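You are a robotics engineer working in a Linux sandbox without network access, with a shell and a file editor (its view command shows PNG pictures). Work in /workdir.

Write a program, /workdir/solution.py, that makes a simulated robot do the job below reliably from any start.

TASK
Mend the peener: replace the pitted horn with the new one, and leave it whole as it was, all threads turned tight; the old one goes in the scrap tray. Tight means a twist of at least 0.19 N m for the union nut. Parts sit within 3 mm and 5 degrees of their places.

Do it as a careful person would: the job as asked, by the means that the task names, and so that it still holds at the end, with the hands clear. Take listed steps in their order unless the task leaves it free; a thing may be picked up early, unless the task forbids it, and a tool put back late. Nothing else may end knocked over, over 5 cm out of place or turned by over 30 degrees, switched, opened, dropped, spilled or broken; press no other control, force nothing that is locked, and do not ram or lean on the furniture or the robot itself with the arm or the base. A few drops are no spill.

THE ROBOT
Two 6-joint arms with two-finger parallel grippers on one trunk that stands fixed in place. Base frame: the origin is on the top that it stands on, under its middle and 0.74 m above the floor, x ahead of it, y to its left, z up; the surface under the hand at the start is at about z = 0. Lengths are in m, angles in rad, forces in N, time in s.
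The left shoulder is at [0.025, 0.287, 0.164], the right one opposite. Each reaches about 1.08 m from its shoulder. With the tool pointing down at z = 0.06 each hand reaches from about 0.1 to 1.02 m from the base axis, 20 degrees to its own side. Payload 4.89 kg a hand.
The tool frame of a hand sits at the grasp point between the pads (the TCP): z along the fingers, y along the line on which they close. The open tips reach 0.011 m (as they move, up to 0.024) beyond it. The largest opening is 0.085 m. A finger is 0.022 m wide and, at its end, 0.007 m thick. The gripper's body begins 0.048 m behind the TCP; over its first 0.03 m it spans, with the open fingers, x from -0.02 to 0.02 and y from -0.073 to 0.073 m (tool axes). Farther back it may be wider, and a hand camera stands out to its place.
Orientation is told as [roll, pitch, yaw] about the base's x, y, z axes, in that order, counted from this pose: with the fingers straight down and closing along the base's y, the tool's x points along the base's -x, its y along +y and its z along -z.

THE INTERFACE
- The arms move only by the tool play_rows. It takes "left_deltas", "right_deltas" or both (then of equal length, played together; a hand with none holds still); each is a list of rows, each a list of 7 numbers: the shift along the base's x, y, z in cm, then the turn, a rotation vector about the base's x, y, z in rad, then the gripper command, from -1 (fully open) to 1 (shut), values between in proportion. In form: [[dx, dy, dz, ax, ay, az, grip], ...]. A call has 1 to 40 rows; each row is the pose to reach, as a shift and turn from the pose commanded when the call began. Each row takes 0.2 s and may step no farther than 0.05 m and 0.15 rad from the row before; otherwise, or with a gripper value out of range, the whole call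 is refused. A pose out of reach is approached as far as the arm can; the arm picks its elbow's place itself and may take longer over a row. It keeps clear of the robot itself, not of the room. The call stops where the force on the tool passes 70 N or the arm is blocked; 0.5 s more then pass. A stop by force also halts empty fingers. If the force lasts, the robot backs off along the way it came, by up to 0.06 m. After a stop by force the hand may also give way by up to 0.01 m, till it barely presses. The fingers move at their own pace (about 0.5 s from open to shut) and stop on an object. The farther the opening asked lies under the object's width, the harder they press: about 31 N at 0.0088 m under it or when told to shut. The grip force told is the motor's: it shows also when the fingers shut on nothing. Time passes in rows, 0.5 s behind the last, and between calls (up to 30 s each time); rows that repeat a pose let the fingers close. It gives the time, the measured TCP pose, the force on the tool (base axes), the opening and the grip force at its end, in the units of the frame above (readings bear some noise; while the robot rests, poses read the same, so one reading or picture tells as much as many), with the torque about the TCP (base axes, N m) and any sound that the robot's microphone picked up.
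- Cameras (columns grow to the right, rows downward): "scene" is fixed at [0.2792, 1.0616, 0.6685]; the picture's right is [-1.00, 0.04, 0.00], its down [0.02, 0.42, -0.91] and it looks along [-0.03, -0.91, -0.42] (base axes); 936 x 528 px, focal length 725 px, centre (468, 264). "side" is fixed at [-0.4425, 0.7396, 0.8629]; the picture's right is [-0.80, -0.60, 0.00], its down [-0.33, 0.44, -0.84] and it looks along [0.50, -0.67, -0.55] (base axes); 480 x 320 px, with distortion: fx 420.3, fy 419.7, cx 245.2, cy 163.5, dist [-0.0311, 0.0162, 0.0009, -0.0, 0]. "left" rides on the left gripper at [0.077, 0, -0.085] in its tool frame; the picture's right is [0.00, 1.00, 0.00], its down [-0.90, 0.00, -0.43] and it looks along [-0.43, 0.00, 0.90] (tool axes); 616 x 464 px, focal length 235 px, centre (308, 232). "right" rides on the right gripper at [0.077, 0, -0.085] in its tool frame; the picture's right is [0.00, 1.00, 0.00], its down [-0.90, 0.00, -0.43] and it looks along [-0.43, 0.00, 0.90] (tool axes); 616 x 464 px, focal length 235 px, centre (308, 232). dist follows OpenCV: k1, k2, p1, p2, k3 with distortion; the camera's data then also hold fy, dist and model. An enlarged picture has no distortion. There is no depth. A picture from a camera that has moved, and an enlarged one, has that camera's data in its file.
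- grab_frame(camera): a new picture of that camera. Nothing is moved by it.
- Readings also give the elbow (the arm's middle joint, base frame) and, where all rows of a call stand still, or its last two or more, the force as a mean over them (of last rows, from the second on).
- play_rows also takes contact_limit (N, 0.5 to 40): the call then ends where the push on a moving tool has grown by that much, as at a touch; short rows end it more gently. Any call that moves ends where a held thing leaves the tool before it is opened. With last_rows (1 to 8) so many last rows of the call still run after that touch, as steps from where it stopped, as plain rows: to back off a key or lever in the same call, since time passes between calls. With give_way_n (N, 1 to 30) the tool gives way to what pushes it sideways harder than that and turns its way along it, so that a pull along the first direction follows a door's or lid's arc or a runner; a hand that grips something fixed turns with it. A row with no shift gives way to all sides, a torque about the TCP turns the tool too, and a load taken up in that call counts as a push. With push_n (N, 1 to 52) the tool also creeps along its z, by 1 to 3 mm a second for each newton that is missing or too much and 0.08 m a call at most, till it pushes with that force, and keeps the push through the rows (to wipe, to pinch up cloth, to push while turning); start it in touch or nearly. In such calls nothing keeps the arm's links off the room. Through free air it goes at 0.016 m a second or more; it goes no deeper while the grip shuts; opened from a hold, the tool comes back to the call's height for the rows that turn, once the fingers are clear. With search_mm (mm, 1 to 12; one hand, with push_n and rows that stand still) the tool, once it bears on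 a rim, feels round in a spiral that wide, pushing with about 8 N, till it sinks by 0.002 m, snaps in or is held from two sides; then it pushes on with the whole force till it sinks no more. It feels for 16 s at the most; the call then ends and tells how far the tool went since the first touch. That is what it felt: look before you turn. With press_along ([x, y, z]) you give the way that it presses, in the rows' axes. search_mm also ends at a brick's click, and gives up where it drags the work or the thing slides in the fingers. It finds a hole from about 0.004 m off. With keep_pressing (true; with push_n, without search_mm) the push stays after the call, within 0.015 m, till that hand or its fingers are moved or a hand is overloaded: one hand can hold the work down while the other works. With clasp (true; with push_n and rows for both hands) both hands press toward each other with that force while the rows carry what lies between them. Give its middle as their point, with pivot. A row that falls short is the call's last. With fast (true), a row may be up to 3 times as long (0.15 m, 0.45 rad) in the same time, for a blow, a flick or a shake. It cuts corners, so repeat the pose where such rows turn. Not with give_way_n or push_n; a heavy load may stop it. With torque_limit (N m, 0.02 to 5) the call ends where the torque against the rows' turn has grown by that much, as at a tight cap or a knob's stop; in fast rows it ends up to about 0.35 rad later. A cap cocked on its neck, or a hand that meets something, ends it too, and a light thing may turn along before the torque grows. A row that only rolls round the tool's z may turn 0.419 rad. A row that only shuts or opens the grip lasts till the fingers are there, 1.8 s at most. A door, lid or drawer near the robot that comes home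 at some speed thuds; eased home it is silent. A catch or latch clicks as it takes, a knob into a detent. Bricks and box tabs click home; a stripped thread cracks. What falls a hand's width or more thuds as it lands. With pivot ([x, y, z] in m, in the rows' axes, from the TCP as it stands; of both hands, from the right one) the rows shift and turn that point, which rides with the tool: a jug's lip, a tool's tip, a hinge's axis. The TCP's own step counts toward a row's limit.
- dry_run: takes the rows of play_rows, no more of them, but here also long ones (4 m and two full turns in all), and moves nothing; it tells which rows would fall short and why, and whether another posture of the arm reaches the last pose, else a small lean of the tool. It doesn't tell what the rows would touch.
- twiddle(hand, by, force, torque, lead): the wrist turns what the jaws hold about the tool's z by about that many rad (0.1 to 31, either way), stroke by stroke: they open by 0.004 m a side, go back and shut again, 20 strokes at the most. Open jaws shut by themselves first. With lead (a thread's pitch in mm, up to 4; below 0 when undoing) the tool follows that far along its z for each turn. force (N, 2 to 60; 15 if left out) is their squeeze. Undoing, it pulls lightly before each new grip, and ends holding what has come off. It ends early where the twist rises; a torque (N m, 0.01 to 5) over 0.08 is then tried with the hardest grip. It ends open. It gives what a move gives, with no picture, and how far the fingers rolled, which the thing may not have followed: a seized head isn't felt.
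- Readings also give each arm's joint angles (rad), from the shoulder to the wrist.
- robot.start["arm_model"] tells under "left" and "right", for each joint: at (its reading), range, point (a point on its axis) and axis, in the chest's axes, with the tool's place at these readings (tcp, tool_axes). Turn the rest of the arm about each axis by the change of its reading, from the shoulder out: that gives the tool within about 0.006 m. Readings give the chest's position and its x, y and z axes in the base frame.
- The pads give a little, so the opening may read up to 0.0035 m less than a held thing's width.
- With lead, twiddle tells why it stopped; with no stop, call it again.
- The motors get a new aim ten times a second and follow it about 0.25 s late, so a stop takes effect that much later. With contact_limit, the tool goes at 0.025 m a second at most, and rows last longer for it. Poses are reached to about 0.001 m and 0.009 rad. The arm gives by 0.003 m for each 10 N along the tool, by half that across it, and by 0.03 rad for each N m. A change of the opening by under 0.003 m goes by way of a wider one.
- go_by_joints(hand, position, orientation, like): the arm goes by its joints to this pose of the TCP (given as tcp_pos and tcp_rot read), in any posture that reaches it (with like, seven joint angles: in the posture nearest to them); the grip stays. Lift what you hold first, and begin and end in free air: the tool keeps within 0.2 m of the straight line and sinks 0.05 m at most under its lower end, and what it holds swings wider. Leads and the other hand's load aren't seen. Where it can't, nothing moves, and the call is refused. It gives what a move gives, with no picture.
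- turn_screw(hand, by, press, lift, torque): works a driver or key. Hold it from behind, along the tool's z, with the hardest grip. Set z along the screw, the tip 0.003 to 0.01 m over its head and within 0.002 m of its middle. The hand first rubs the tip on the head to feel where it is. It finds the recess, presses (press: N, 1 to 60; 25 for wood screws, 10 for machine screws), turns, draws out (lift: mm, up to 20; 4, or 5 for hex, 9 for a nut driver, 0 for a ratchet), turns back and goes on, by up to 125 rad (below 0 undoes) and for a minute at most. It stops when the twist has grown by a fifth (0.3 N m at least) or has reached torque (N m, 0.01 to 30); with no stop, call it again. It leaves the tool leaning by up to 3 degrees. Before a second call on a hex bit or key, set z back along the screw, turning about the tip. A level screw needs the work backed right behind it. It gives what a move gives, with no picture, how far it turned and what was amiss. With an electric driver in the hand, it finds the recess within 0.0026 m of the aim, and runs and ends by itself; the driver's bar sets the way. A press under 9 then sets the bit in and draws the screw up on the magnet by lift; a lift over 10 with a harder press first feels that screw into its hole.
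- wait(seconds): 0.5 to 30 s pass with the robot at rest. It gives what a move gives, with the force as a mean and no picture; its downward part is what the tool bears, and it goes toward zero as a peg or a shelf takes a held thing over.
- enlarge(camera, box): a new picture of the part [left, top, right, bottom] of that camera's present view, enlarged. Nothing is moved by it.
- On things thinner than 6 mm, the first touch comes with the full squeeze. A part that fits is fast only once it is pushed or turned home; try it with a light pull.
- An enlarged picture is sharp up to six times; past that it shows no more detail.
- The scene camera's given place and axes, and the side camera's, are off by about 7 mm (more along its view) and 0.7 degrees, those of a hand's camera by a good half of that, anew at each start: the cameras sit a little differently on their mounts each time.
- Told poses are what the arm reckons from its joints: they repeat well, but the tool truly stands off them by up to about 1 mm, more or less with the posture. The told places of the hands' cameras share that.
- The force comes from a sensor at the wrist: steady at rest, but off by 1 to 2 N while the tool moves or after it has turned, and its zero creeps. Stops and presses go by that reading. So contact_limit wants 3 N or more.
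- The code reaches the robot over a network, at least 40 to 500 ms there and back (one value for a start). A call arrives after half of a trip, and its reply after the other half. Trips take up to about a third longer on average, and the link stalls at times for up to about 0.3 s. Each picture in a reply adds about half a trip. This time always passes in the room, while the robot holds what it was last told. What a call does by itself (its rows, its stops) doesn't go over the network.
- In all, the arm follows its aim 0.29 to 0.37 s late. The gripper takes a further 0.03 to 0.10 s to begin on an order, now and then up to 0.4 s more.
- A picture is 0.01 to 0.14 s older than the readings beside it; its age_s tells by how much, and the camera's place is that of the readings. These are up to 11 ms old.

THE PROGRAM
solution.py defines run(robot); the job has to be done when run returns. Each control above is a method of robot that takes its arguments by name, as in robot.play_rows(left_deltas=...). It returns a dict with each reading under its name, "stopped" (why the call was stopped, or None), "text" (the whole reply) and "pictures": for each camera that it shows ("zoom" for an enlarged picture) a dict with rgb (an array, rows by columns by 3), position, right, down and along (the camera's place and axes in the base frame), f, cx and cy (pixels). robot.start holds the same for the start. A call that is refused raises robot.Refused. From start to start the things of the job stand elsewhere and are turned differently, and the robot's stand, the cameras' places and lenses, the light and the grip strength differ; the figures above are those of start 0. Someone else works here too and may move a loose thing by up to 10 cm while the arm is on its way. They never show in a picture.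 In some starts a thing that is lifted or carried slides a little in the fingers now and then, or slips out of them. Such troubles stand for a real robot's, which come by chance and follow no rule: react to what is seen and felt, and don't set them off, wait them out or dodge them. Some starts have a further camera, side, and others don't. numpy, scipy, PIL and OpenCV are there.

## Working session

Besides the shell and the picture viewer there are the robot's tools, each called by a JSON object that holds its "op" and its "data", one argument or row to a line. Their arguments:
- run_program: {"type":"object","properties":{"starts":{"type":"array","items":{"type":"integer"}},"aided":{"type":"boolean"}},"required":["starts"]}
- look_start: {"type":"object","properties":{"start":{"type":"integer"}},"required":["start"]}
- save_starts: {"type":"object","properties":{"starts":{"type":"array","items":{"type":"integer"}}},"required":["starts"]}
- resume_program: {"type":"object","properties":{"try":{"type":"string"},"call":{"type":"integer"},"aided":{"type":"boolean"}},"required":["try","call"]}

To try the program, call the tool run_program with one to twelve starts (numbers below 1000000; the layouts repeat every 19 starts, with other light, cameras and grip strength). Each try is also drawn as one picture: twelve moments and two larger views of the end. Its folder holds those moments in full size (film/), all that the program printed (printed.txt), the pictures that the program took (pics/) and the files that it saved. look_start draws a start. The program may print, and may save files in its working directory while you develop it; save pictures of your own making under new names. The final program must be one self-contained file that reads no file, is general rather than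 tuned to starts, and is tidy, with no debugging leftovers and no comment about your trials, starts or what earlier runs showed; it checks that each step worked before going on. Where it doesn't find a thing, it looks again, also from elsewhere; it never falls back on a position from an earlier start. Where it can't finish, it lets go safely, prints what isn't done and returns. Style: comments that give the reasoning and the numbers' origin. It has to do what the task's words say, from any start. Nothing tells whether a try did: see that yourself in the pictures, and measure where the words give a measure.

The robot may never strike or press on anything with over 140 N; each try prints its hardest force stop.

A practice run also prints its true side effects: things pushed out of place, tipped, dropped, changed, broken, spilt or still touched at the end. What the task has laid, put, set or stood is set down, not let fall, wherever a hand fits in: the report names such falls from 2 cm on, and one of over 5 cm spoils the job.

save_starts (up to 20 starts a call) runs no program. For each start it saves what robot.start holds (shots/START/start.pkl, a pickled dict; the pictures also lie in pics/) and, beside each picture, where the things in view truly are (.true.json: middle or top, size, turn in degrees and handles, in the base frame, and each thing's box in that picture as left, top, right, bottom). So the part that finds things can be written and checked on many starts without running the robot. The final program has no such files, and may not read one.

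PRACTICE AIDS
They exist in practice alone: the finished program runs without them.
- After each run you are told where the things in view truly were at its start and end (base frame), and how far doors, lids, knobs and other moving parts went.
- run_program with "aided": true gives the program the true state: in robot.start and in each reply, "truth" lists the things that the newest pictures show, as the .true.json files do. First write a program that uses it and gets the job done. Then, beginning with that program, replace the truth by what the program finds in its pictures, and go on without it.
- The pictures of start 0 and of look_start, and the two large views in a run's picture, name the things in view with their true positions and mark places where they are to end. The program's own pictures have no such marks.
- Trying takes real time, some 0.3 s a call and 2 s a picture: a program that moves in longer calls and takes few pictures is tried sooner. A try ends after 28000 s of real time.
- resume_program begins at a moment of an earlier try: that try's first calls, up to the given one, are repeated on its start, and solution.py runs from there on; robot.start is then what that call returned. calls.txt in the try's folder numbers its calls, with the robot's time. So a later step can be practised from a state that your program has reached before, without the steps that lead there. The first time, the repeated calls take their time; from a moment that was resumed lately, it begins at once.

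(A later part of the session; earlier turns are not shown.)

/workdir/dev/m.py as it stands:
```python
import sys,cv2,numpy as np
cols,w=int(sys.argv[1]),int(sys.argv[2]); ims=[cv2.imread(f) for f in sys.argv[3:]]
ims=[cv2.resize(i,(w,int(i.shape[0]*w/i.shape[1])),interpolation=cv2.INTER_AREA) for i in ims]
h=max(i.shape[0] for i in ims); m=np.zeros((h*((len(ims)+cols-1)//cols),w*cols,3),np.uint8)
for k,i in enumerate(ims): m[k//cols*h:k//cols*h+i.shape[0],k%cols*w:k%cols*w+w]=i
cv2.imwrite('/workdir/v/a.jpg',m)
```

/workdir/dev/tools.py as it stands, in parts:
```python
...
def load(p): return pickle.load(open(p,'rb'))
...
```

{"op": "run_program", "data": {
  "starts": [212,213,214,215,216,217,218,219,220,221,222,223]
}}

```text
start 212: the program ran to its end; ended at 570 s after 301 calls; force stops 0; side effects: none; picture: runs/021_start212/film.png
truly, at the start (base frame, m): horn middle [0.338, -0.025, 0.028], turned 19.0 degrees; shot chamber middle [0.275, 0.05, 0.121], turned -90.0 degrees; union nut middle [0.275, 0.05, 0.092], turned -90.0 degrees; pitted horn middle [0.275, 0.05, 0.093], turned -90.0 degrees; scrap tray top [0.345, -0.17, 0.004], turned -90.0 degrees; leaflet middle [0.536, -0.048, 0.133], turned -83.0 degrees; scrap tray middle [0.345, -0.17, 0.014], turned -90.0 degrees; horn stand middle [0.335, 0.25, 0.015], turned -90.0 degrees; grease tub middle [0.645, -0.56, 0.045], turned -105.0 degrees
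truly, at the end (base frame, m): horn middle [0.275, 0.05, 0.093], turned 18.0 degrees; shot chamber middle [0.275, 0.05, 0.121], turned -90.0 degrees; union nut middle [0.275, 0.05, 0.092], turned 11.0 degrees; pitted horn middle [0.355, -0.17, 0.016], turned -77.0 degrees; scrap tray top [0.345, -0.17, 0.004], turned -90.0 degrees; scrap tray middle [0.345, -0.17, 0.014], turned -90.0 degrees; leaflet middle [0.536, -0.048, 0.133], turned -83.0 degrees
The union nut is down, and has taken a twist of 0.33 N m.
The peener is mended, and the pitted horn is in the scrap tray.

start 213: the program ran to its end; ended at 484 s after 298 calls; force stops 0; side effects: none; picture: runs/021_start213/film.png
truly, at the start (base frame, m): horn middle [0.293, 0.273, 0.028], turned 102.0 degrees; shot chamber middle [0.175, 0.15, 0.121], turned -90.0 degrees; union nut middle [0.175, 0.15, 0.092], turned -90.0 degrees; pitted horn middle [0.175, 0.15, 0.093], turned -90.0 degrees; scrap tray top [0.245, -0.07, 0.004], turned -90.0 degrees; leaflet middle [0.442, 0.117, 0.133], turned -86.0 degrees; scrap tray middle [0.245, -0.07, 0.014], turned -90.0 degrees; sleeve carton middle [0.54, 0.73, 0.03], turned -83.0 degrees
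truly, at the end (base frame, m): horn middle [0.175, 0.15, 0.093], turned 103.0 degrees; shot chamber middle [0.175, 0.15, 0.121], turned -90.0 degrees; union nut middle [0.175, 0.15, 0.092], turned 11.0 degrees; pitted horn middle [0.243, -0.059, 0.016], turned -165.0 degrees; scrap tray top [0.245, -0.07, 0.004], turned -90.0 degrees; scrap tray middle [0.245, -0.07, 0.014], turned -90.0 degrees; leaflet middle [0.442, 0.117, 0.133], turned -86.0 degrees
The union nut is down, and has taken a twist of 0.31 N m.
The peener is mended, and the pitted horn is in the scrap tray.

start 214: the program ran to its end; ended at 507 s after 295 calls; force stops 0; side effects: none; picture: runs/021_start214/film.png
truly, at the start (base frame, m): horn middle [0.141, 0.228, 0.028], turned 103.0 degrees; shot chamber middle [0.175, 0.1, 0.121], turned -90.0 degrees; union nut middle [0.175, 0.1, 0.092], turned -90.0 degrees; scrap tray top [0.245, -0.12, 0.004], turned -90.0 degrees; leaflet middle [0.462, 0.021, 0.133], turned -101.0 degrees; sleeve carton middle [0.54, 0.68, 0.03], turned -83.0 degrees; scrap tray middle [0.245, -0.12, 0.014], turned -90.0 degrees; horn stand middle [0.235, 0.3, 0.015], turned -90.0 degrees
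truly, at the end (base frame, m): horn middle [0.175, 0.1, 0.093], turned 103.0 degrees; shot chamber middle [0.175, 0.099, 0.121], turned -90.0 degrees; union nut middle [0.175, 0.1, 0.092], turned 22.0 degrees; pitted horn middle [0.243, -0.109, 0.016], turned -167.0 degrees; scrap tray top [0.245, -0.12, 0.004], turned -90.0 degrees; scrap tray middle [0.245, -0.12, 0.014], turned -90.0 degrees; leaflet middle [0.462, 0.021, 0.133], turned -101.0 degrees
The union nut is down, and has taken a twist of 0.33 N m.
The peener is mended, and the pitted horn is in the scrap tray.

start 215: the program ran to its end; ended at 566 s after 319 calls; force stops 0; side effects: none; picture: runs/021_start215/film.png
truly, at the start (base frame, m): horn middle [0.353, 0.129, 0.028], turned 45.0 degrees; shot chamber middle [0.225, 0.05, 0.121], turned -90.0 degrees; union nut middle [0.225, 0.05, 0.092], turned -90.0 degrees; scrap tray top [0.295, -0.17, 0.004], turned -90.0 degrees; leaflet middle [0.51, 0.112, 0.133], turned -82.0 degrees; horn stand middle [0.285, 0.25, 0.015], turned -90.0 degrees
truly, at the end (base frame, m): horn middle [0.225, 0.05, 0.093], turned 45.0 degrees; shot chamber middle [0.225, 0.05, 0.121], turned -90.0 degrees; union nut middle [0.225, 0.05, 0.092], turned 3.0 degrees; pitted horn middle [0.296, -0.16, 0.016], turned -166.0 degrees; scrap tray top [0.295, -0.17, 0.004], turned -90.0 degrees; scrap tray middle [0.295, -0.17, 0.014], turned -90.0 degrees; leaflet middle [0.51, 0.112, 0.133], turned -82.0 degrees
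While putting on the union nut: it isn't where it was.
The union nut is down, and has taken a twist of 0.34 N m.
The peener is mended, and the pitted horn is in the scrap tray.

start 216: the program ran to its end; ended at 557 s after 303 calls; force stops 0; side effects: none; picture: runs/021_start216/film.png
truly, at the start (base frame, m): horn middle [0.197, 0.283, 0.012], turned 53.0 degrees; shot chamber middle [0.325, 0.05, 0.121], turned -90.0 degrees; union nut middle [0.325, 0.05, 0.092], turned -90.0 degrees; pitted horn middle [0.325, 0.05, 0.093], turned -90.0 degrees; scrap tray top [0.395, -0.17, 0.004], turned -90.0 degrees; leaflet middle [0.615, 0.059, 0.133], turned -87.0 degrees; horn stand middle [0.317, 0.295, 0.015], turned -79.0 degrees; scrap tray middle [0.395, -0.17, 0.014], turned -90.0 degrees
truly, at the end (base frame, m): horn middle [0.325, 0.05, 0.093], turned 6.0 degrees; shot chamber middle [0.326, 0.05, 0.121], turned -90.0 degrees; union nut middle [0.325, 0.05, 0.092], turned 25.0 degrees; pitted horn middle [0.406, -0.168, 0.016], turned -78.0 degrees; scrap tray top [0.395, -0.17, 0.004], turned -90.0 degrees; scrap tray middle [0.395, -0.17, 0.014], turned -90.0 degrees; leaflet middle [0.615, 0.059, 0.133], turned -87.0 degrees
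The union nut is down, and has taken a twist of 0.31 N m.
The peener is mended, and the pitted horn is in the scrap tray.

start 217: the program ran to its end; ended at 538 s after 299 calls; force stops 0; side effects: none; picture: runs/021_start217/film.png
truly, at the start (base frame, m): horn middle [0.277, 0.19, 0.011], turned 98.0 degrees; shot chamber middle [0.225, -0.05, 0.121], turned -90.0 degrees; union nut middle [0.225, -0.05, 0.092], turned -90.0 degrees; scrap tray top [0.295, -0.27, 0.004], turned -90.0 degrees; leaflet middle [0.485, 0.004, 0.133], turned -88.0 degrees; grease tub middle [0.595, -0.66, 0.045], turned -105.0 degrees; scrap tray middle [0.295, -0.27, 0.014], turned -90.0 degrees
truly, at the end (base frame, m): horn middle [0.225, -0.05, 0.093], turned -33.0 degrees; shot chamber middle [0.225, -0.05, 0.121], turned -90.0 degrees; union nut middle [0.225, -0.05, 0.092], turned 30.0 degrees; pitted horn middle [0.3, -0.28, 0.016], turned 4.0 degrees; scrap tray top [0.295, -0.27, 0.004], turned -90.0 degrees; scrap tray middle [0.295, -0.27, 0.014], turned -90.0 degrees; leaflet middle [0.485, 0.004, 0.133], turned -88.0 degrees
The union nut is down, and has taken a twist of 0.33 N m.
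The peener is mended, and the pitted horn is in the scrap tray.

start 218: the program ran to its end; ended at 594 s after 328 calls; force stops 0; side effects: none; picture: runs/021_start218/film.png
truly, at the start (base frame, m): horn middle [0.235, -0.005, 0.028], turned 30.0 degrees; shot chamber middle [0.325, 0.0, 0.121], turned -90.0 degrees; union nut middle [0.325, 0.0, 0.092], turned -90.0 degrees; scrap tray top [0.395, -0.22, 0.004], turned -90.0 degrees; leaflet middle [0.603, -0.115, 0.133], turned -88.0 degrees; scrap tray middle [0.395, -0.22, 0.014], turned -90.0 degrees; horn stand middle [0.385, 0.2, 0.015], turned -90.0 degrees; grease tub middle [0.695, -0.61, 0.045], turned -105.0 degrees
truly, at the end (base frame, m): horn middle [0.325, 0.0, 0.093], turned 30.0 degrees; shot chamber middle [0.325, 0.001, 0.121], turned -90.0 degrees; union nut middle [0.325, 0.0, 0.092], turned 8.0 degrees; pitted horn middle [0.407, -0.215, 0.016], turned -73.0 degrees; scrap tray top [0.395, -0.22, 0.004], turned -90.0 degrees; scrap tray middle [0.395, -0.22, 0.014], turned -90.0 degrees; leaflet middle [0.603, -0.115, 0.133], turned -88.0 degrees
While putting on the guide sleeve: it isn't where it was.
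The union nut is down, and has taken a twist of 0.33 N m.
The peener is mended, and the pitted horn is in the scrap tray.

start 219: the program ran to its end; ended at 521 s after 311 calls; force stops 0; side effects: none; picture: runs/021_start219/film.png
truly, at the start (base frame, m): horn middle [0.36, 0.222, 0.028], turned -132.0 degrees; shot chamber middle [0.275, 0.1, 0.121], turned -90.0 degrees; union nut middle [0.275, 0.1, 0.092], turned -90.0 degrees; scrap tray top [0.345, -0.12, 0.004], turned -90.0 degrees; leaflet middle [0.544, 0.082, 0.133], turned -99.0 degrees; sleeve carton middle [0.64, 0.68, 0.03], turned -83.0 degrees; scrap tray middle [0.345, -0.12, 0.014], turned -90.0 degrees
truly, at the end (base frame, m): horn middle [0.275, 0.1, 0.093], turned -132.0 degrees; shot chamber middle [0.275, 0.1, 0.121], turned -115.0 degrees; union nut middle [0.275, 0.1, 0.092], turned 30.0 degrees; pitted horn middle [0.342, -0.106, 0.016], turned -179.0 degrees; scrap tray top [0.345, -0.12, 0.004], turned -90.0 degrees; scrap tray middle [0.345, -0.12, 0.014], turned -90.0 degrees; leaflet middle [0.544, 0.082, 0.133], turned -99.0 degrees
While taking off the shot chamber: it doesn't come to rest at the height that it should.
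The union nut is down, and has taken a twist of 0.31 N m.
The peener is mended, and the pitted horn is in the scrap tray.

start 220: the program ran to its end; ended at 727 s after 386 calls; force stops 0; side effects: none; picture: runs/021_start220/film.png
truly, at the start (base frame, m): horn middle [0.179, 0.066, 0.04], turned 170.0 degrees; shot chamber middle [0.125, 0.05, 0.121], turned -90.0 degrees; union nut middle [0.125, 0.05, 0.092], turned -90.0 degrees; scrap tray top [0.195, -0.17, 0.004], turned -90.0 degrees; leaflet middle [0.405, -0.078, 0.133], turned -99.0 degrees
truly, at the end (base frame, m): horn middle [0.125, 0.05, 0.093], turned 170.0 degrees; shot chamber middle [0.126, 0.05, 0.121], turned -64.0 degrees; union nut middle [0.125, 0.05, 0.092], turned 18.0 degrees; pitted horn middle [0.19, -0.174, 0.015], turned -19.0 degrees; scrap tray top [0.195, -0.17, 0.004], turned -90.0 degrees; scrap tray middle [0.195, -0.17, 0.014], turned -90.0 degrees; leaflet middle [0.406, -0.078, 0.133], turned -99.0 degrees
While taking off the shot chamber: the part has slipped out of the fingers.
While scrapping the pitted horn: the part has slipped out of the fingers.
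While putting on the guide sleeve: it isn't where it was.
While putting on the guide sleeve: the part has slipped out of the fingers.
The union nut is down, and has taken a twist of 0.32 N m.
The peener is mended, and the pitted horn is in the scrap tray.

start 221: the program ran to its end; ended at 605 s after 300 calls; force stops 0; side effects: none; picture: runs/021_start221/film.png
truly, at the start (base frame, m): horn middle [0.267, -0.091, 0.04], turned 99.0 degrees; shot chamber middle [0.275, -0.05, 0.121], turned -90.0 degrees; union nut middle [0.275, -0.05, 0.092], turned -90.0 degrees; pitted horn middle [0.275, -0.05, 0.093], turned -90.0 degrees; scrap tray top [0.345, -0.27, 0.004], turned -90.0 degrees; leaflet middle [0.551, 0.039, 0.133], turned -99.0 degrees; grease tub middle [0.645, -0.66, 0.045], turned -105.0 degrees; scrap tray middle [0.345, -0.27, 0.014], turned -90.0 degrees; horn stand middle [0.335, 0.15, 0.015], turned -90.0 degrees
truly, at the end (base frame, m): shot chamber middle [0.275, -0.05, 0.121], turned -90.0 degrees; union nut middle [0.275, -0.05, 0.092], turned 24.0 degrees; pitted horn middle [0.359, -0.271, 0.016], turned 74.0 degrees; scrap tray top [0.345, -0.27, 0.004], turned -90.0 degrees; scrap tray middle [0.345, -0.27, 0.014], turned -90.0 degrees; leaflet middle [0.551, 0.039, 0.133], turned -99.0 degrees
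The union nut is down, and has taken a twist of 0.32 N m.
The peener is mended, and the pitted horn is in the scrap tray.

start 222: the program ran to its end; ended at 540 s after 320 calls; force stops 0; side effects: none; picture: runs/021_start222/film.png
truly, at the start (base frame, m): horn middle [0.115, 0.133, 0.028], turned -161.0 degrees; shot chamber middle [0.175, 0.0, 0.121], turned -90.0 degrees; union nut middle [0.175, 0.0, 0.092], turned -90.0 degrees; scrap tray top [0.245, -0.22, 0.004], turned -90.0 degrees; leaflet middle [0.46, 0.001, 0.133], turned -83.0 degrees; scrap tray middle [0.245, -0.22, 0.014], turned -90.0 degrees
truly, at the end (base frame, m): horn middle [0.175, 0.0, 0.093], turned -161.0 degrees; shot chamber middle [0.175, 0.0, 0.121], turned -90.0 degrees; union nut middle [0.175, 0.0, 0.092], turned 15.0 degrees; pitted horn middle [0.244, -0.209, 0.015], turned -172.0 degrees; scrap tray top [0.245, -0.22, 0.004], turned -90.0 degrees; scrap tray middle [0.245, -0.22, 0.014], turned -90.0 degrees; leaflet middle [0.46, 0.001, 0.133], turned -83.0 degrees
While putting on the guide sleeve: it isn't where it was.
The union nut is down, and has taken a twist of 0.31 N m.
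The peener is mended, and the pitted horn is in the scrap tray.

start 223: the program ran to its end; ended at 553 s after 292 calls; force stops 0; side effects: none; picture: runs/021_start223/film.png
truly, at the start (base frame, m): horn middle [0.323, 0.269, 0.042], turned -137.0 degrees; shot chamber middle [0.325, 0.05, 0.121], turned -90.0 degrees; union nut middle [0.325, 0.05, 0.092], turned -90.0 degrees; scrap tray top [0.395, -0.17, 0.004], turned -90.0 degrees; leaflet middle [0.604, -0.009, 0.133], turned -86.0 degrees; scrap tray middle [0.395, -0.17, 0.014], turned -90.0 degrees; horn stand middle [0.306, 0.231, 0.015], turned -74.0 degrees
truly, at the end (base frame, m): horn middle [0.325, 0.05, 0.093], turned -166.0 degrees; shot chamber middle [0.325, 0.05, 0.121], turned -90.0 degrees; union nut middle [0.325, 0.05, 0.092], turned 30.0 degrees; pitted horn middle [0.394, -0.158, 0.015], turned 27.0 degrees; scrap tray top [0.395, -0.17, 0.004], turned -90.0 degrees; scrap tray middle [0.395, -0.17, 0.014], turned -90.0 degrees; leaflet middle [0.604, -0.009, 0.133], turned -86.0 degrees; horn stand middle [0.306, 0.231, 0.015], turned -74.0 degrees
The union nut is down, and has taken a twist of 0.30 N m.
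The peener is mended, and the pitted horn is in the scrap tray.
```

View /workdir/runs/021_start221/film.png

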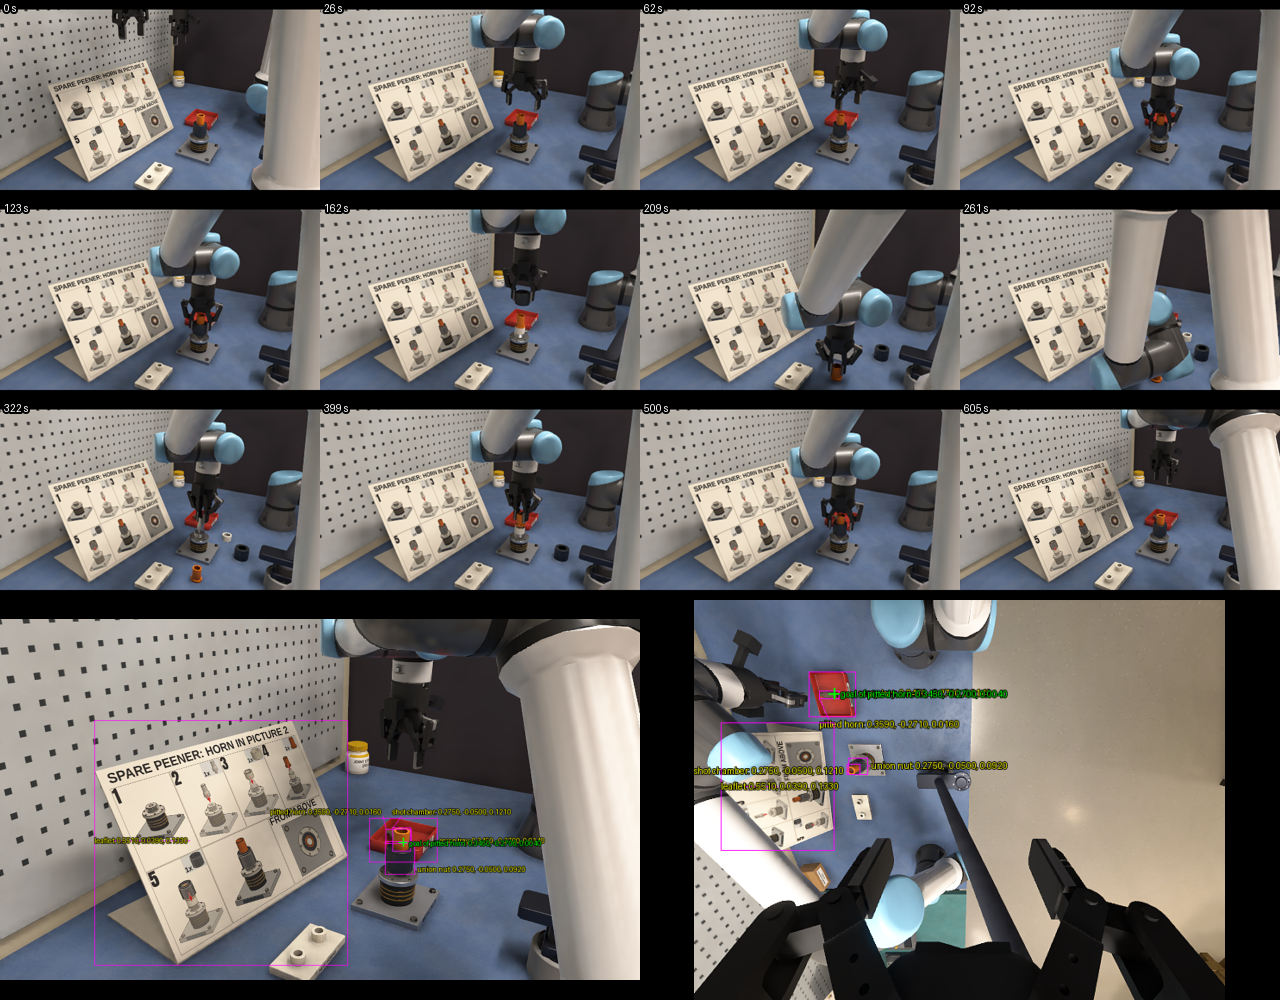

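View /workdir/runs/021_start220/film.png

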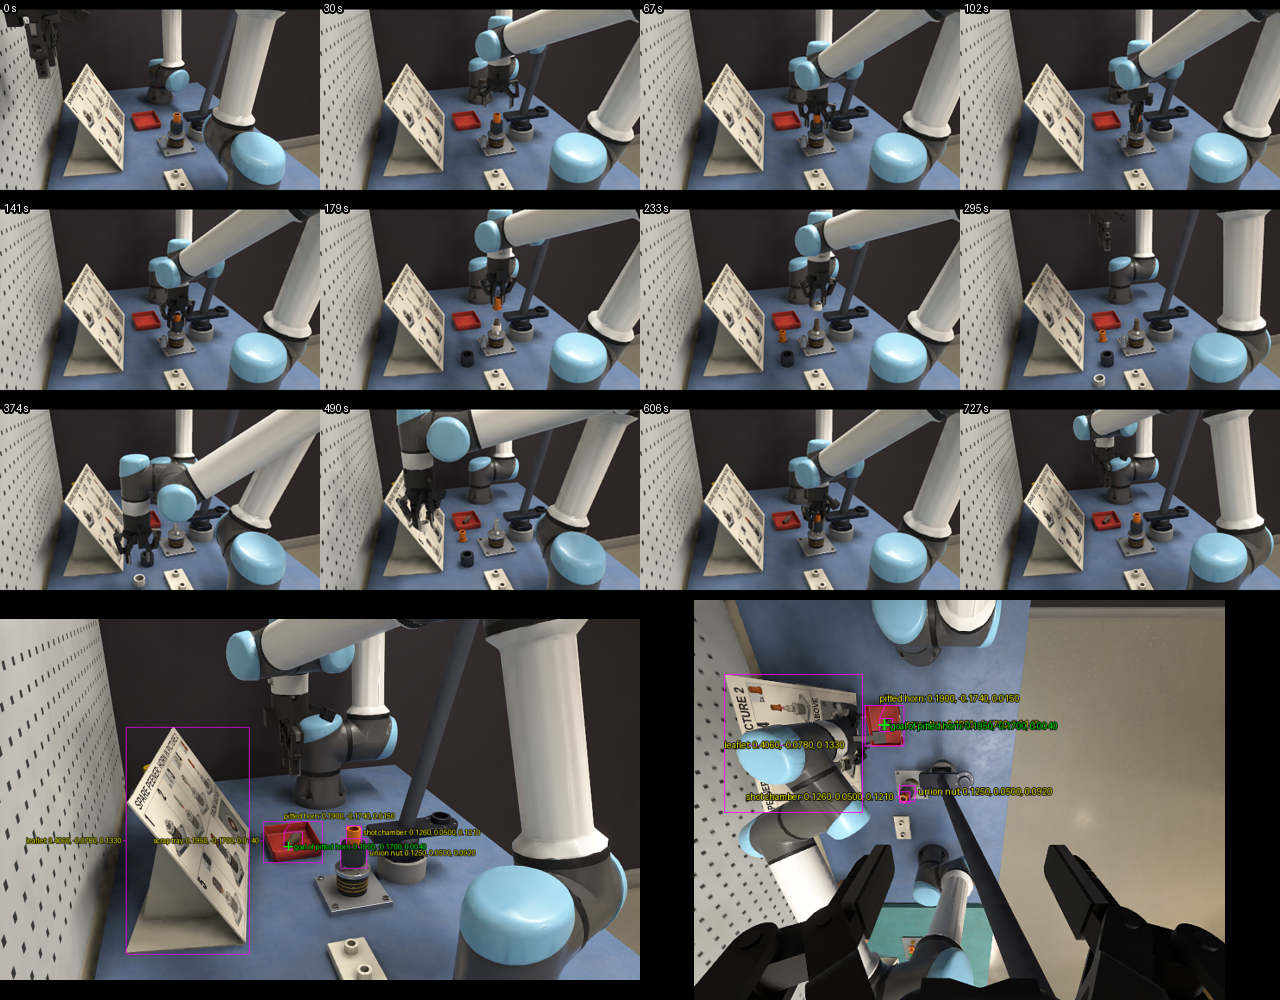

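```bash
cd /workdir && ls runs/021_start221 runs/021_start221/pics | head -80 | tr '\n' ' '; tail -32 runs/021_start221/calls.txt | cut -c1-200
```

```text
runs/021_start221: calls.txt film film.png pics printed.txt solution.py  runs/021_start221/pics: 000_left.json 000_left.png 000_right.json 000_right.png 000_scene.json 000_scene.png 000_side.json 000_side.png 008_left.json 008_left.png 012_left.json 012_left.png 015_left.json 015_left.png 020_zoom.json 020_zoom.png 024_zoom.json 024_zoom.png 028_zoom.json 028_zoom.png 031_zoom.json 031_zoom.png 037_zoom.json 037_zoom.png 041_zoom.json 041_zoom.png 047_zoom.json 047_zoom.png 050_zoom.json 050_zoom.png 082_zoom.json 082_zoom.png 086_zoom.json 086_zoom.png 087_left.json 087_left.png 094_zoom.json 094_zoom.png 099_zoom.json 099_zoom.png 101_zoom.json 101_zoom.png 106_zoom.json 106_zoom.png 109_zoom.json 109_zoom.png 110_left.json 110_left.png 117_zoom.json 117_zoom.png 122_zoom.json 122_zoom.png 124_zoom.json 124_zoom.png 127_zoom.json 127_zoom.png 131_zoom.json 131_zoom.png 132_left.json 132_left.png 139_zoom.json 139_zoom.png 143_zoom.json 143_zoom.png 146_zoom.json 146_zoom.png 150_zoom.json 150_zoom.png 153_zoom.json 153_zoom.png 155_left.json 269 559.1 s play_rows
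270 560.5 s play_rows
271 563.4 s play_rows
272 565.0 s play_rows
273 566.2 s play_rows
274 567.5 s play_rows
275 568.7 s play_rows
276 570.0 s play_rows
277 571.2 s play_rows
278 572.5 s play_rows
279 573.7 s play_rows
280 575.0 s play_rows
281 576.4 s play_rows
282 578.7 s play_rows
283 579.0 s enlarge
284 579.8 s dry_run
285 583.6 s play_rows
286 584.0 s grab_frame
287 584.6 s dry_run
288 586.6 s play_rows
289 587.0 s grab_frame
290 587.6 s dry_run
291 589.8 s play_rows
292 590.2 s grab_frame
293 595.3 s play_rows
294 596.0 s dry_run
295 599.0 s play_rows
296 599.4 s enlarge
297 600.0 s enlarge
298 601.7 s play_rows
299 602.9 s play_rows
300 604.8 s play_rows
```

```bash
cd /workdir/dev && ls ../runs/021_start219/pics/*.png | sed -n 16,34p | xargs -n1 basename | tr '\n' ' '; python3 m.py 4 470 ../runs/021_start221/pics/283_zoom.png $(ls ../runs/021_start219/pics/*zoom.png | sed -n 12,18p)
```

```text
079_zoom.png 082_zoom.png 083_left.png 090_zoom.png 095_zoom.png 097_zoom.png 100_zoom.png 104_zoom.png 105_left.png 113_left.png 116_left.png 119_left.png 124_zoom.png 127_zoom.png 133_zoom.png 135_zoom.png 139_zoom.png 142_zoom.png 143_left.png [ WARN:0@0.010] global loadsave.cpp:275 findDecoder imread_('../runs/021_start221/pics/283_zoom.png'): can't open/read file: check file path/integrity
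Traceback (most recent call last):
  File "/workdir/dev/m.py", line 3, in <module>
    ims=[cv2.resize(i,(w,int(i.shape[0]*w/i.shape[1])),interpolation=cv2.INTER_AREA) for i in ims]
                             ^^^^^^^
AttributeError: 'NoneType' object has no attribute 'shape'
```

View /workdir/v/a.jpg

```text
The path /workdir/v/a.jpg does not exist. Please provide a valid path.
```

```bash
cd /workdir/dev && A=$(ls ../runs/021_start221/pics/*zoom.png | tail -3 | head -1); P=../runs/021_start219/pics; python3 m.py 4 470 $A $P/097_zoom.png $P/100_zoom.png $P/104_zoom.png $P/105_left.png $P/113_left.png $P/124_zoom.png $P/127_zoom.png
```

```text
(no output)
```

View /workdir/v/a.jpg

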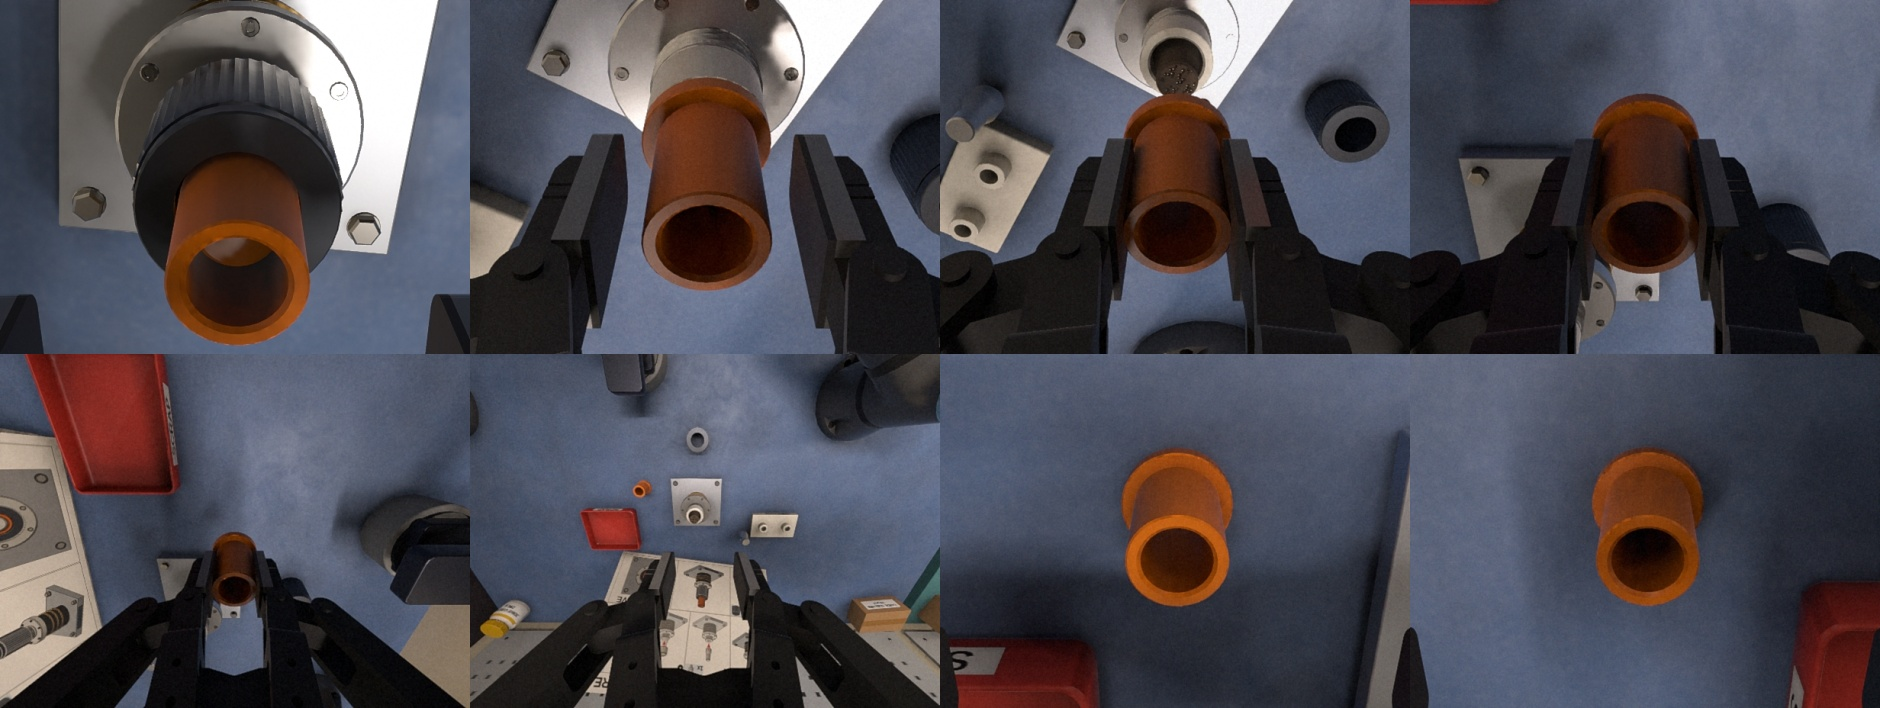

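{"op": "run_program", "data": {
  "starts": [224,225,226,227,228,229,230,1231,2232,3233,4234,5235]
}}

```text
start 224: the program ran to its end; ended at 542 s after 295 calls; force stops 0; side effects: none; picture: runs/022_start224/film.png
truly, at the start (base frame, m): horn middle [0.223, 0.124, 0.028], turned -79.0 degrees; shot chamber middle [0.275, 0.0, 0.121], turned -90.0 degrees; union nut middle [0.275, 0.0, 0.092], turned -90.0 degrees; scrap tray top [0.345, -0.22, 0.004], turned -90.0 degrees; leaflet middle [0.536, -0.063, 0.133], turned -93.0 degrees; grease tub middle [0.645, -0.61, 0.045], turned -105.0 degrees; horn stand middle [0.335, 0.2, 0.015], turned -90.0 degrees; scrap tray middle [0.345, -0.22, 0.014], turned -90.0 degrees
truly, at the end (base frame, m): horn middle [0.275, 0.0, 0.093], turned -79.0 degrees; shot chamber middle [0.275, 0.0, 0.121], turned -91.0 degrees; union nut middle [0.275, 0.0, 0.092], turned 22.0 degrees; pitted horn middle [0.357, -0.22, 0.015], turned -64.0 degrees; scrap tray top [0.345, -0.22, 0.004], turned -90.0 degrees; scrap tray middle [0.345, -0.22, 0.014], turned -90.0 degrees; leaflet middle [0.536, -0.063, 0.133], turned -93.0 degrees
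The union nut is down, and has taken a twist of 0.32 N m.
The peener is mended, and the pitted horn is in the scrap tray.

start 225: the program ran to its end; ended at 509 s after 304 calls; force stops 0; side effects: none; picture: runs/022_start225/film.png
truly, at the start (base frame, m): horn middle [0.321, 0.127, 0.028], turned -96.0 degrees; shot chamber middle [0.275, 0.0, 0.121], turned -90.0 degrees; union nut middle [0.275, 0.0, 0.092], turned -90.0 degrees; scrap tray top [0.345, -0.22, 0.004], turned -90.0 degrees; leaflet middle [0.557, 0.111, 0.133], turned -103.0 degrees; scrap tray middle [0.345, -0.22, 0.014], turned -90.0 degrees
truly, at the end (base frame, m): horn middle [0.275, 0.0, 0.093], turned -95.0 degrees; shot chamber middle [0.274, 0.0, 0.121], turned -102.0 degrees; union nut middle [0.275, 0.0, 0.092], turned 11.0 degrees; pitted horn middle [0.356, -0.219, 0.015], turned -64.0 degrees; scrap tray top [0.345, -0.22, 0.004], turned -90.0 degrees; scrap tray middle [0.345, -0.22, 0.014], turned -90.0 degrees; leaflet middle [0.557, 0.111, 0.133], turned -103.0 degrees
The union nut is down, and has taken a twist of 0.32 N m.
The peener is mended, and the pitted horn is in the scrap tray.

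start 226: the program ran to its end; ended at 1537 s after 823 calls; force stops 0; side effects: guide on the floor; picture: runs/022_start226/film.png
truly, at the start (base frame, m): horn middle [0.325, -0.117, 0.011], turned 7.0 degrees; shot chamber middle [0.325, 0.0, 0.121], turned -90.0 degrees; union nut middle [0.325, 0.0, 0.092], turned -90.0 degrees; scrap tray top [0.395, -0.22, 0.004], turned -90.0 degrees; leaflet middle [0.609, -0.009, 0.133], turned -95.0 degrees; horn stand middle [0.385, 0.2, 0.015], turned -90.0 degrees; scrap tray middle [0.395, -0.22, 0.014], turned -90.0 degrees; grease tub middle [0.695, -0.61, 0.045], turned -105.0 degrees
truly, at the end (base frame, m): horn middle [0.325, 0.0, 0.093], turned -12.0 degrees; guide sleeve middle [-1.573, -0.117, -0.723], turned 2.0 degrees; shot chamber middle [0.271, 0.136, 0.021], turned -90.0 degrees; union nut middle [0.196, -0.014, 0.02], turned -12.0 degrees; pitted horn middle [0.401, -0.216, 0.016], turned -68.0 degrees; scrap tray top [0.395, -0.22, 0.004], turned -90.0 degrees; horn stand middle [0.385, 0.2, 0.015], turned -90.0 degrees; leaflet middle [0.609, -0.009, 0.133], turned -95.0 degrees; scrap tray middle [0.395, -0.22, 0.014], turned -90.0 degrees
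While putting on the guide sleeve: it is no longer in the fingers.
While putting on the guide sleeve: it is nowhere to be seen.
While putting on the guide sleeve: it is nowhere to be seen.
While putting on the guide sleeve: it is nowhere to be seen.
While putting on the guide sleeve: it is nowhere to be seen.
While putting on the guide sleeve: no hand can get at it.
While putting on the guide sleeve: it is nowhere to be seen.
While putting on the guide sleeve: it isn't where it was.
While putting on the guide sleeve: it is nowhere to be seen.
While putting on the guide sleeve: it is nowhere to be seen.
Giving up: putting on the guide sleeve has failed 10 times. Not done: putting on the guide sleeve; putting on the shot chamber; putting on the union nut; tightening the union nut; checking on the pitted horn.

start 227: the program ran to its end; ended at 569 s after 325 calls; force stops 0; side effects: none; picture: runs/022_start227/film.png
truly, at the start (base frame, m): horn middle [0.132, 0.122, 0.028], turned 39.0 degrees; shot chamber middle [0.125, 0.05, 0.121], turned -90.0 degrees; union nut middle [0.125, 0.05, 0.092], turned -90.0 degrees; scrap tray top [0.195, -0.17, 0.004], turned -90.0 degrees; leaflet middle [0.376, -0.057, 0.133], turned -91.0 degrees; scrap tray middle [0.195, -0.17, 0.014], turned -90.0 degrees; horn stand middle [0.185, 0.25, 0.015], turned -90.0 degrees
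truly, at the end (base frame, m): horn middle [0.125, 0.05, 0.093], turned 39.0 degrees; shot chamber middle [0.124, 0.05, 0.121], turned -81.0 degrees; union nut middle [0.125, 0.05, 0.092], turned 20.0 degrees; pitted horn middle [0.203, -0.179, 0.016], turned -101.0 degrees; scrap tray top [0.195, -0.17, 0.004], turned -90.0 degrees; scrap tray middle [0.195, -0.17, 0.014], turned -90.0 degrees; leaflet middle [0.376, -0.057, 0.133], turned -91.0 degrees
While scrapping the pitted horn: the part has slipped out of the fingers.
The union nut is down, and has taken a twist of 0.30 N m.
The peener is mended, and the pitted horn is in the scrap tray.

start 228: the program ran to its end; ended at 518 s after 297 calls; force stops 0; side effects: none; picture: runs/022_start228/film.png
truly, at the start (base frame, m): horn middle [0.083, -0.033, 0.028], turned -90.0 degrees; shot chamber middle [0.175, 0.0, 0.121], turned -90.0 degrees; union nut middle [0.175, 0.0, 0.092], turned -90.0 degrees; scrap tray top [0.245, -0.22, 0.004], turned -90.0 degrees; leaflet middle [0.452, 0.005, 0.133], turned -89.0 degrees; scrap tray middle [0.245, -0.22, 0.014], turned -90.0 degrees; grease tub middle [0.545, -0.61, 0.045], turned -105.0 degrees
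truly, at the end (base frame, m): horn middle [0.175, 0.0, 0.093], turned -90.0 degrees; shot chamber middle [0.175, 0.0, 0.121], turned -91.0 degrees; union nut middle [0.175, 0.0, 0.092], turned 11.0 degrees; pitted horn middle [0.243, -0.209, 0.015], turned -171.0 degrees; scrap tray top [0.245, -0.22, 0.004], turned -90.0 degrees; scrap tray middle [0.245, -0.22, 0.014], turned -90.0 degrees; leaflet middle [0.452, 0.005, 0.133], turned -89.0 degrees
The union nut is down, and has taken a twist of 0.32 N m.
The peener is mended, and the pitted horn is in the scrap tray.

start 229: the program ran to its end; ended at 800 s after 433 calls; force stops 0; side effects: none; picture: runs/022_start229/film.png
truly, at the start (base frame, m): horn middle [0.096, -0.204, 0.011], turned 177.0 degrees; shot chamber middle [0.125, -0.05, 0.121], turned -90.0 degrees; union nut middle [0.125, -0.05, 0.092], turned -90.0 degrees; scrap tray top [0.195, -0.27, 0.004], turned -90.0 degrees; leaflet middle [0.429, -0.06, 0.133], turned -83.0 degrees; grease tub middle [0.495, -0.66, 0.045], turned -105.0 degrees; horn stand middle [0.185, 0.15, 0.015], turned -90.0 degrees; scrap tray middle [0.195, -0.27, 0.014], turned -90.0 degrees
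truly, at the end (base frame, m): horn middle [0.125, -0.05, 0.093], turned -3.0 degrees; shot chamber middle [0.125, -0.05, 0.121], turned -90.0 degrees; union nut middle [0.125, -0.05, 0.092], turned 2.0 degrees; pitted horn middle [0.19, -0.279, 0.016], turned 12.0 degrees; scrap tray top [0.195, -0.27, 0.004], turned -90.0 degrees; scrap tray middle [0.195, -0.27, 0.014], turned -90.0 degrees; leaflet middle [0.429, -0.06, 0.133], turned -83.0 degrees
While putting on the new horn: it is no longer in the fingers.
The union nut is down, and has taken a twist of 0.31 N m.
The peener is mended, and the pitted horn is in the scrap tray.

start 230: the program ran to its end; ended at 567 s after 319 calls; force stops 0; side effects: none; picture: runs/022_start230/film.png
truly, at the start (base frame, m): horn middle [0.264, 0.176, 0.011], turned 61.0 degrees; shot chamber middle [0.225, 0.05, 0.121], turned -90.0 degrees; union nut middle [0.225, 0.05, 0.092], turned -90.0 degrees; scrap tray top [0.295, -0.17, 0.004], turned -90.0 degrees; leaflet middle [0.505, -0.043, 0.133], turned -87.0 degrees; scrap tray middle [0.295, -0.17, 0.014], turned -90.0 degrees
truly, at the end (base frame, m): horn middle [0.225, 0.05, 0.093], turned -87.0 degrees; shot chamber middle [0.225, 0.05, 0.121], turned -89.0 degrees; union nut middle [0.225, 0.05, 0.092], turned 7.0 degrees; pitted horn middle [0.295, -0.159, 0.015], turned -153.0 degrees; scrap tray top [0.295, -0.17, 0.004], turned -90.0 degrees; scrap tray middle [0.295, -0.17, 0.014], turned -90.0 degrees; leaflet middle [0.505, -0.043, 0.133], turned -87.0 degrees
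While putting on the union nut: it isn't where it was.
The union nut is down, and has taken a twist of 0.34 N m.
The peener is mended, and the pitted horn is in the scrap tray.

start 1231: the program ran to its end; ended at 543 s after 296 calls; force stops 0; side effects: none; picture: runs/022_start1231/film.png
truly, at the start (base frame, m): horn middle [0.223, 0.124, 0.028], turned -79.0 degrees; shot chamber middle [0.275, 0.0, 0.121], turned -90.0 degrees; union nut middle [0.275, 0.0, 0.092], turned -90.0 degrees; scrap tray top [0.345, -0.22, 0.004], turned -90.0 degrees; leaflet middle [0.536, -0.063, 0.133], turned -93.0 degrees; scrap tray middle [0.345, -0.22, 0.014], turned -90.0 degrees; horn stand middle [0.335, 0.2, 0.015], turned -90.0 degrees
truly, at the end (base frame, m): horn middle [0.275, 0.0, 0.093], turned -78.0 degrees; shot chamber middle [0.275, -0.001, 0.121], turned -90.0 degrees; union nut middle [0.275, 0.0, 0.092], turned 18.0 degrees; pitted horn middle [0.355, -0.217, 0.016], turned -79.0 degrees; scrap tray top [0.345, -0.22, 0.004], turned -90.0 degrees; scrap tray middle [0.345, -0.22, 0.014], turned -90.0 degrees; leaflet middle [0.536, -0.063, 0.133], turned -93.0 degrees
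The union nut is down, and has taken a twist of 0.32 N m.
The peener is mended, and the pitted horn is in the scrap tray.

start 2232: the program ran to its end; ended at 513 s after 319 calls; force stops 0; side effects: none; picture: runs/022_start2232/film.png
truly, at the start (base frame, m): horn middle [0.235, -0.005, 0.028], turned 30.0 degrees; shot chamber middle [0.325, 0.0, 0.121], turned -90.0 degrees; union nut middle [0.325, 0.0, 0.092], turned -90.0 degrees; pitted horn middle [0.325, 0.0, 0.093], turned -90.0 degrees; scrap tray top [0.395, -0.22, 0.004], turned -90.0 degrees; leaflet middle [0.603, -0.115, 0.133], turned -88.0 degrees; scrap tray middle [0.395, -0.22, 0.014], turned -90.0 degrees; horn stand middle [0.385, 0.2, 0.015], turned -90.0 degrees
truly, at the end (base frame, m): horn middle [0.325, 0.0, 0.093], turned 30.0 degrees; shot chamber middle [0.326, 0.0, 0.121], turned -81.0 degrees; union nut middle [0.325, 0.0, 0.092], turned 10.0 degrees; pitted horn middle [0.404, -0.224, 0.016], turned 73.0 degrees; scrap tray top [0.395, -0.22, 0.004], turned -90.0 degrees; scrap tray middle [0.395, -0.22, 0.014], turned -90.0 degrees; leaflet middle [0.603, -0.115, 0.133], turned -88.0 degrees
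While putting on the guide sleeve: it isn't where it was.
The union nut is down, and has taken a twist of 0.36 N m.
The peener is mended, and the pitted horn is in the scrap tray.

start 3233: the program ran to its end; ended at 579 s after 292 calls; force stops 0; side effects: none; picture: runs/022_start3233/film.png
truly, at the start (base frame, m): horn middle [0.338, -0.025, 0.028], turned 19.0 degrees; shot chamber middle [0.275, 0.05, 0.121], turned -90.0 degrees; union nut middle [0.275, 0.05, 0.092], turned -90.0 degrees; scrap tray top [0.345, -0.17, 0.004], turned -90.0 degrees; leaflet middle [0.536, -0.048, 0.133], turned -83.0 degrees; horn stand middle [0.335, 0.25, 0.015], turned -90.0 degrees; scrap tray middle [0.345, -0.17, 0.014], turned -90.0 degrees
truly, at the end (base frame, m): horn middle [0.275, 0.05, 0.093], turned 19.0 degrees; shot chamber middle [0.275, 0.05, 0.121], turned -90.0 degrees; union nut middle [0.275, 0.05, 0.092], turned 11.0 degrees; pitted horn middle [0.357, -0.171, 0.015], turned -63.0 degrees; scrap tray top [0.345, -0.17, 0.004], turned -90.0 degrees; scrap tray middle [0.345, -0.17, 0.014], turned -90.0 degrees; leaflet middle [0.536, -0.048, 0.133], turned -83.0 degrees
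The union nut is down, and has taken a twist of 0.30 N m.
The peener is mended, and the pitted horn is in the scrap tray.

start 4234: the program ran to its end; ended at 490 s after 292 calls; force stops 0; side effects: none; picture: runs/022_start4234/film.png
truly, at the start (base frame, m): horn middle [0.321, 0.127, 0.028], turned -96.0 degrees; shot chamber middle [0.275, 0.0, 0.121], turned -90.0 degrees; union nut middle [0.275, 0.0, 0.092], turned -90.0 degrees; scrap tray top [0.345, -0.22, 0.004], turned -90.0 degrees; leaflet middle [0.557, 0.111, 0.133], turned -103.0 degrees; horn stand middle [0.261, 0.18, 0.015], turned -78.0 degrees; scrap tray middle [0.345, -0.22, 0.014], turned -90.0 degrees
truly, at the end (base frame, m): horn middle [0.275, 0.0, 0.093], turned -96.0 degrees; shot chamber middle [0.275, 0.0, 0.121], turned -89.0 degrees; union nut middle [0.275, 0.0, 0.092], turned 20.0 degrees; pitted horn middle [0.358, -0.219, 0.016], turned -74.0 degrees; scrap tray top [0.345, -0.22, 0.004], turned -90.0 degrees; scrap tray middle [0.345, -0.22, 0.014], turned -90.0 degrees; leaflet middle [0.557, 0.111, 0.133], turned -103.0 degrees
The union nut is down, and has taken a twist of 0.32 N m.
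The peener is mended, and the pitted horn is in the scrap tray.

start 5235: the program ran to its end; ended at 497 s after 313 calls; force stops 0; side effects: none; picture: runs/022_start5235/film.png
truly, at the start (base frame, m): horn middle [0.36, 0.222, 0.028], turned -132.0 degrees; shot chamber middle [0.275, 0.1, 0.121], turned -90.0 degrees; union nut middle [0.275, 0.1, 0.092], turned -90.0 degrees; scrap tray top [0.345, -0.12, 0.004], turned -90.0 degrees; leaflet middle [0.544, 0.082, 0.133], turned -99.0 degrees; scrap tray middle [0.345, -0.12, 0.014], turned -90.0 degrees; sleeve carton middle [0.64, 0.68, 0.03], turned -83.0 degrees
truly, at the end (base frame, m): horn middle [0.275, 0.1, 0.093], turned -161.0 degrees; shot chamber middle [0.275, 0.1, 0.121], turned -81.0 degrees; union nut middle [0.275, 0.1, 0.092], turned 24.0 degrees; pitted horn middle [0.345, -0.11, 0.015], turned 27.0 degrees; scrap tray top [0.345, -0.12, 0.004], turned -90.0 degrees; scrap tray middle [0.345, -0.12, 0.014], turned -90.0 degrees; leaflet middle [0.544, 0.082, 0.133], turned -99.0 degrees
The union nut is down, and has taken a twist of 0.34 N m.
The peener is mended, and the pitted horn is in the scrap tray.
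```

```bash
cd /workdir/dev && P=../runs/022_start226/pics; ls $P/*.png | sed -n 36,58p | xargs -n1 basename | tr '\n' ' '; python3 - <<'EOF'
import json,glob
for f in sorted(glob.glob('/workdir/runs/022_start226/pics/*.json'))[38:54]:
    d=json.load(open(f)); print(f[-14:],d.get('position'),d.get('along'))
EOF
python3 m.py 4 470 $(ls $P/*.png | sed -n 43,50p); sed -n 180,205p ../runs/022_start226/calls.txt | tr '\n' ';'
```

```text
149_left.png 156_zoom.png 160_zoom.png 163_zoom.png 166_zoom.png 169_zoom.png 170_zoom.png 173_zoom.png 183_zoom.png 188_zoom.png 190_zoom.png 193_zoom.png 197_zoom.png 201_left.png 204_left.png 207_left.png 212_zoom.png 215_zoom.png 219_zoom.png 222_zoom.png 227_zoom.png 230_zoom.png 234_zoom.png /163_zoom.json [0.3362, -0.242, 0.0852] [-0.0642, 0.6814, -0.7291]
/166_zoom.json [0.3361, -0.2421, 0.1899] [-0.0642, 0.6809, -0.7296]
/169_zoom.json [0.325, 0.0853, 0.2634] [-0.0031, -0.7934, -0.6086]
/170_zoom.json [0.325, 0.0851, 0.2633] [-0.0033, -0.7928, -0.6093]
/173_zoom.json [0.3253, 0.0864, 0.2281] [-0.0035, -0.7929, -0.6094]
/183_zoom.json [0.326, 0.0861, 0.2454] [-0.0041, -0.7895, -0.6138]
/188_zoom.json [0.1746, 0.0156, 0.1862] [0.113, 0.4129, -0.9037]
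/190_zoom.json [0.1751, 0.0152, 0.1161] [0.1132, 0.4125, -0.9039]
/193_zoom.json [0.1749, 0.0157, 0.2211] [0.1133, 0.412, -0.9041]
/197_zoom.json [0.3051, -0.0749, 0.2784] [0.1128, 0.4182, -0.9013]
/201_left.json [0.1433, 0.1202, 0.4444] [0.4301, -0.0026, -0.9028]
/204_left.json [0.3036, -0.0001, 0.4436] [0.428, -0.0039, -0.9038]
/207_left.json [0.1233, -0.1411, 0.444] [0.4267, 0.0019, -0.9044]
/212_zoom.json [0.2548, -0.1471, 0.1879] [0.3996, 0.1662, -0.9015]
/215_zoom.json [0.2967, -0.0464, 0.1789] [0.1635, -0.3965, -0.9034]
/219_zoom.json [0.2949, 0.0696, 0.253] [0.1641, -0.3976, -0.9028]
180 346.1 s play_rows;181 346.3 s enlarge;182 347.0 s dry_run;183 350.6 s play_rows;184 350.8 s enlarge;185 354.8 s play_rows;186 355.3 s dry_run;187 356.9 s play_rows;188 357.2 s enlarge;189 357.9 s dry_run;190 361.3 s play_rows;191 361.5 s enlarge;192 365.3 s play_rows;193 365.9 s dry_run;194 367.7 s play_rows;195 367.9 s enlarge;196 368.6 s dry_run;197 372.1 s play_rows;198 372.3 s enlarge;199 376.2 s play_rows;200 376.8 s dry_run;201 378.6 s play_rows;202 378.8 s enlarge;203 379.5 s dry_run;204 382.9 s play_rows;205 383.1 s enlarge;
```

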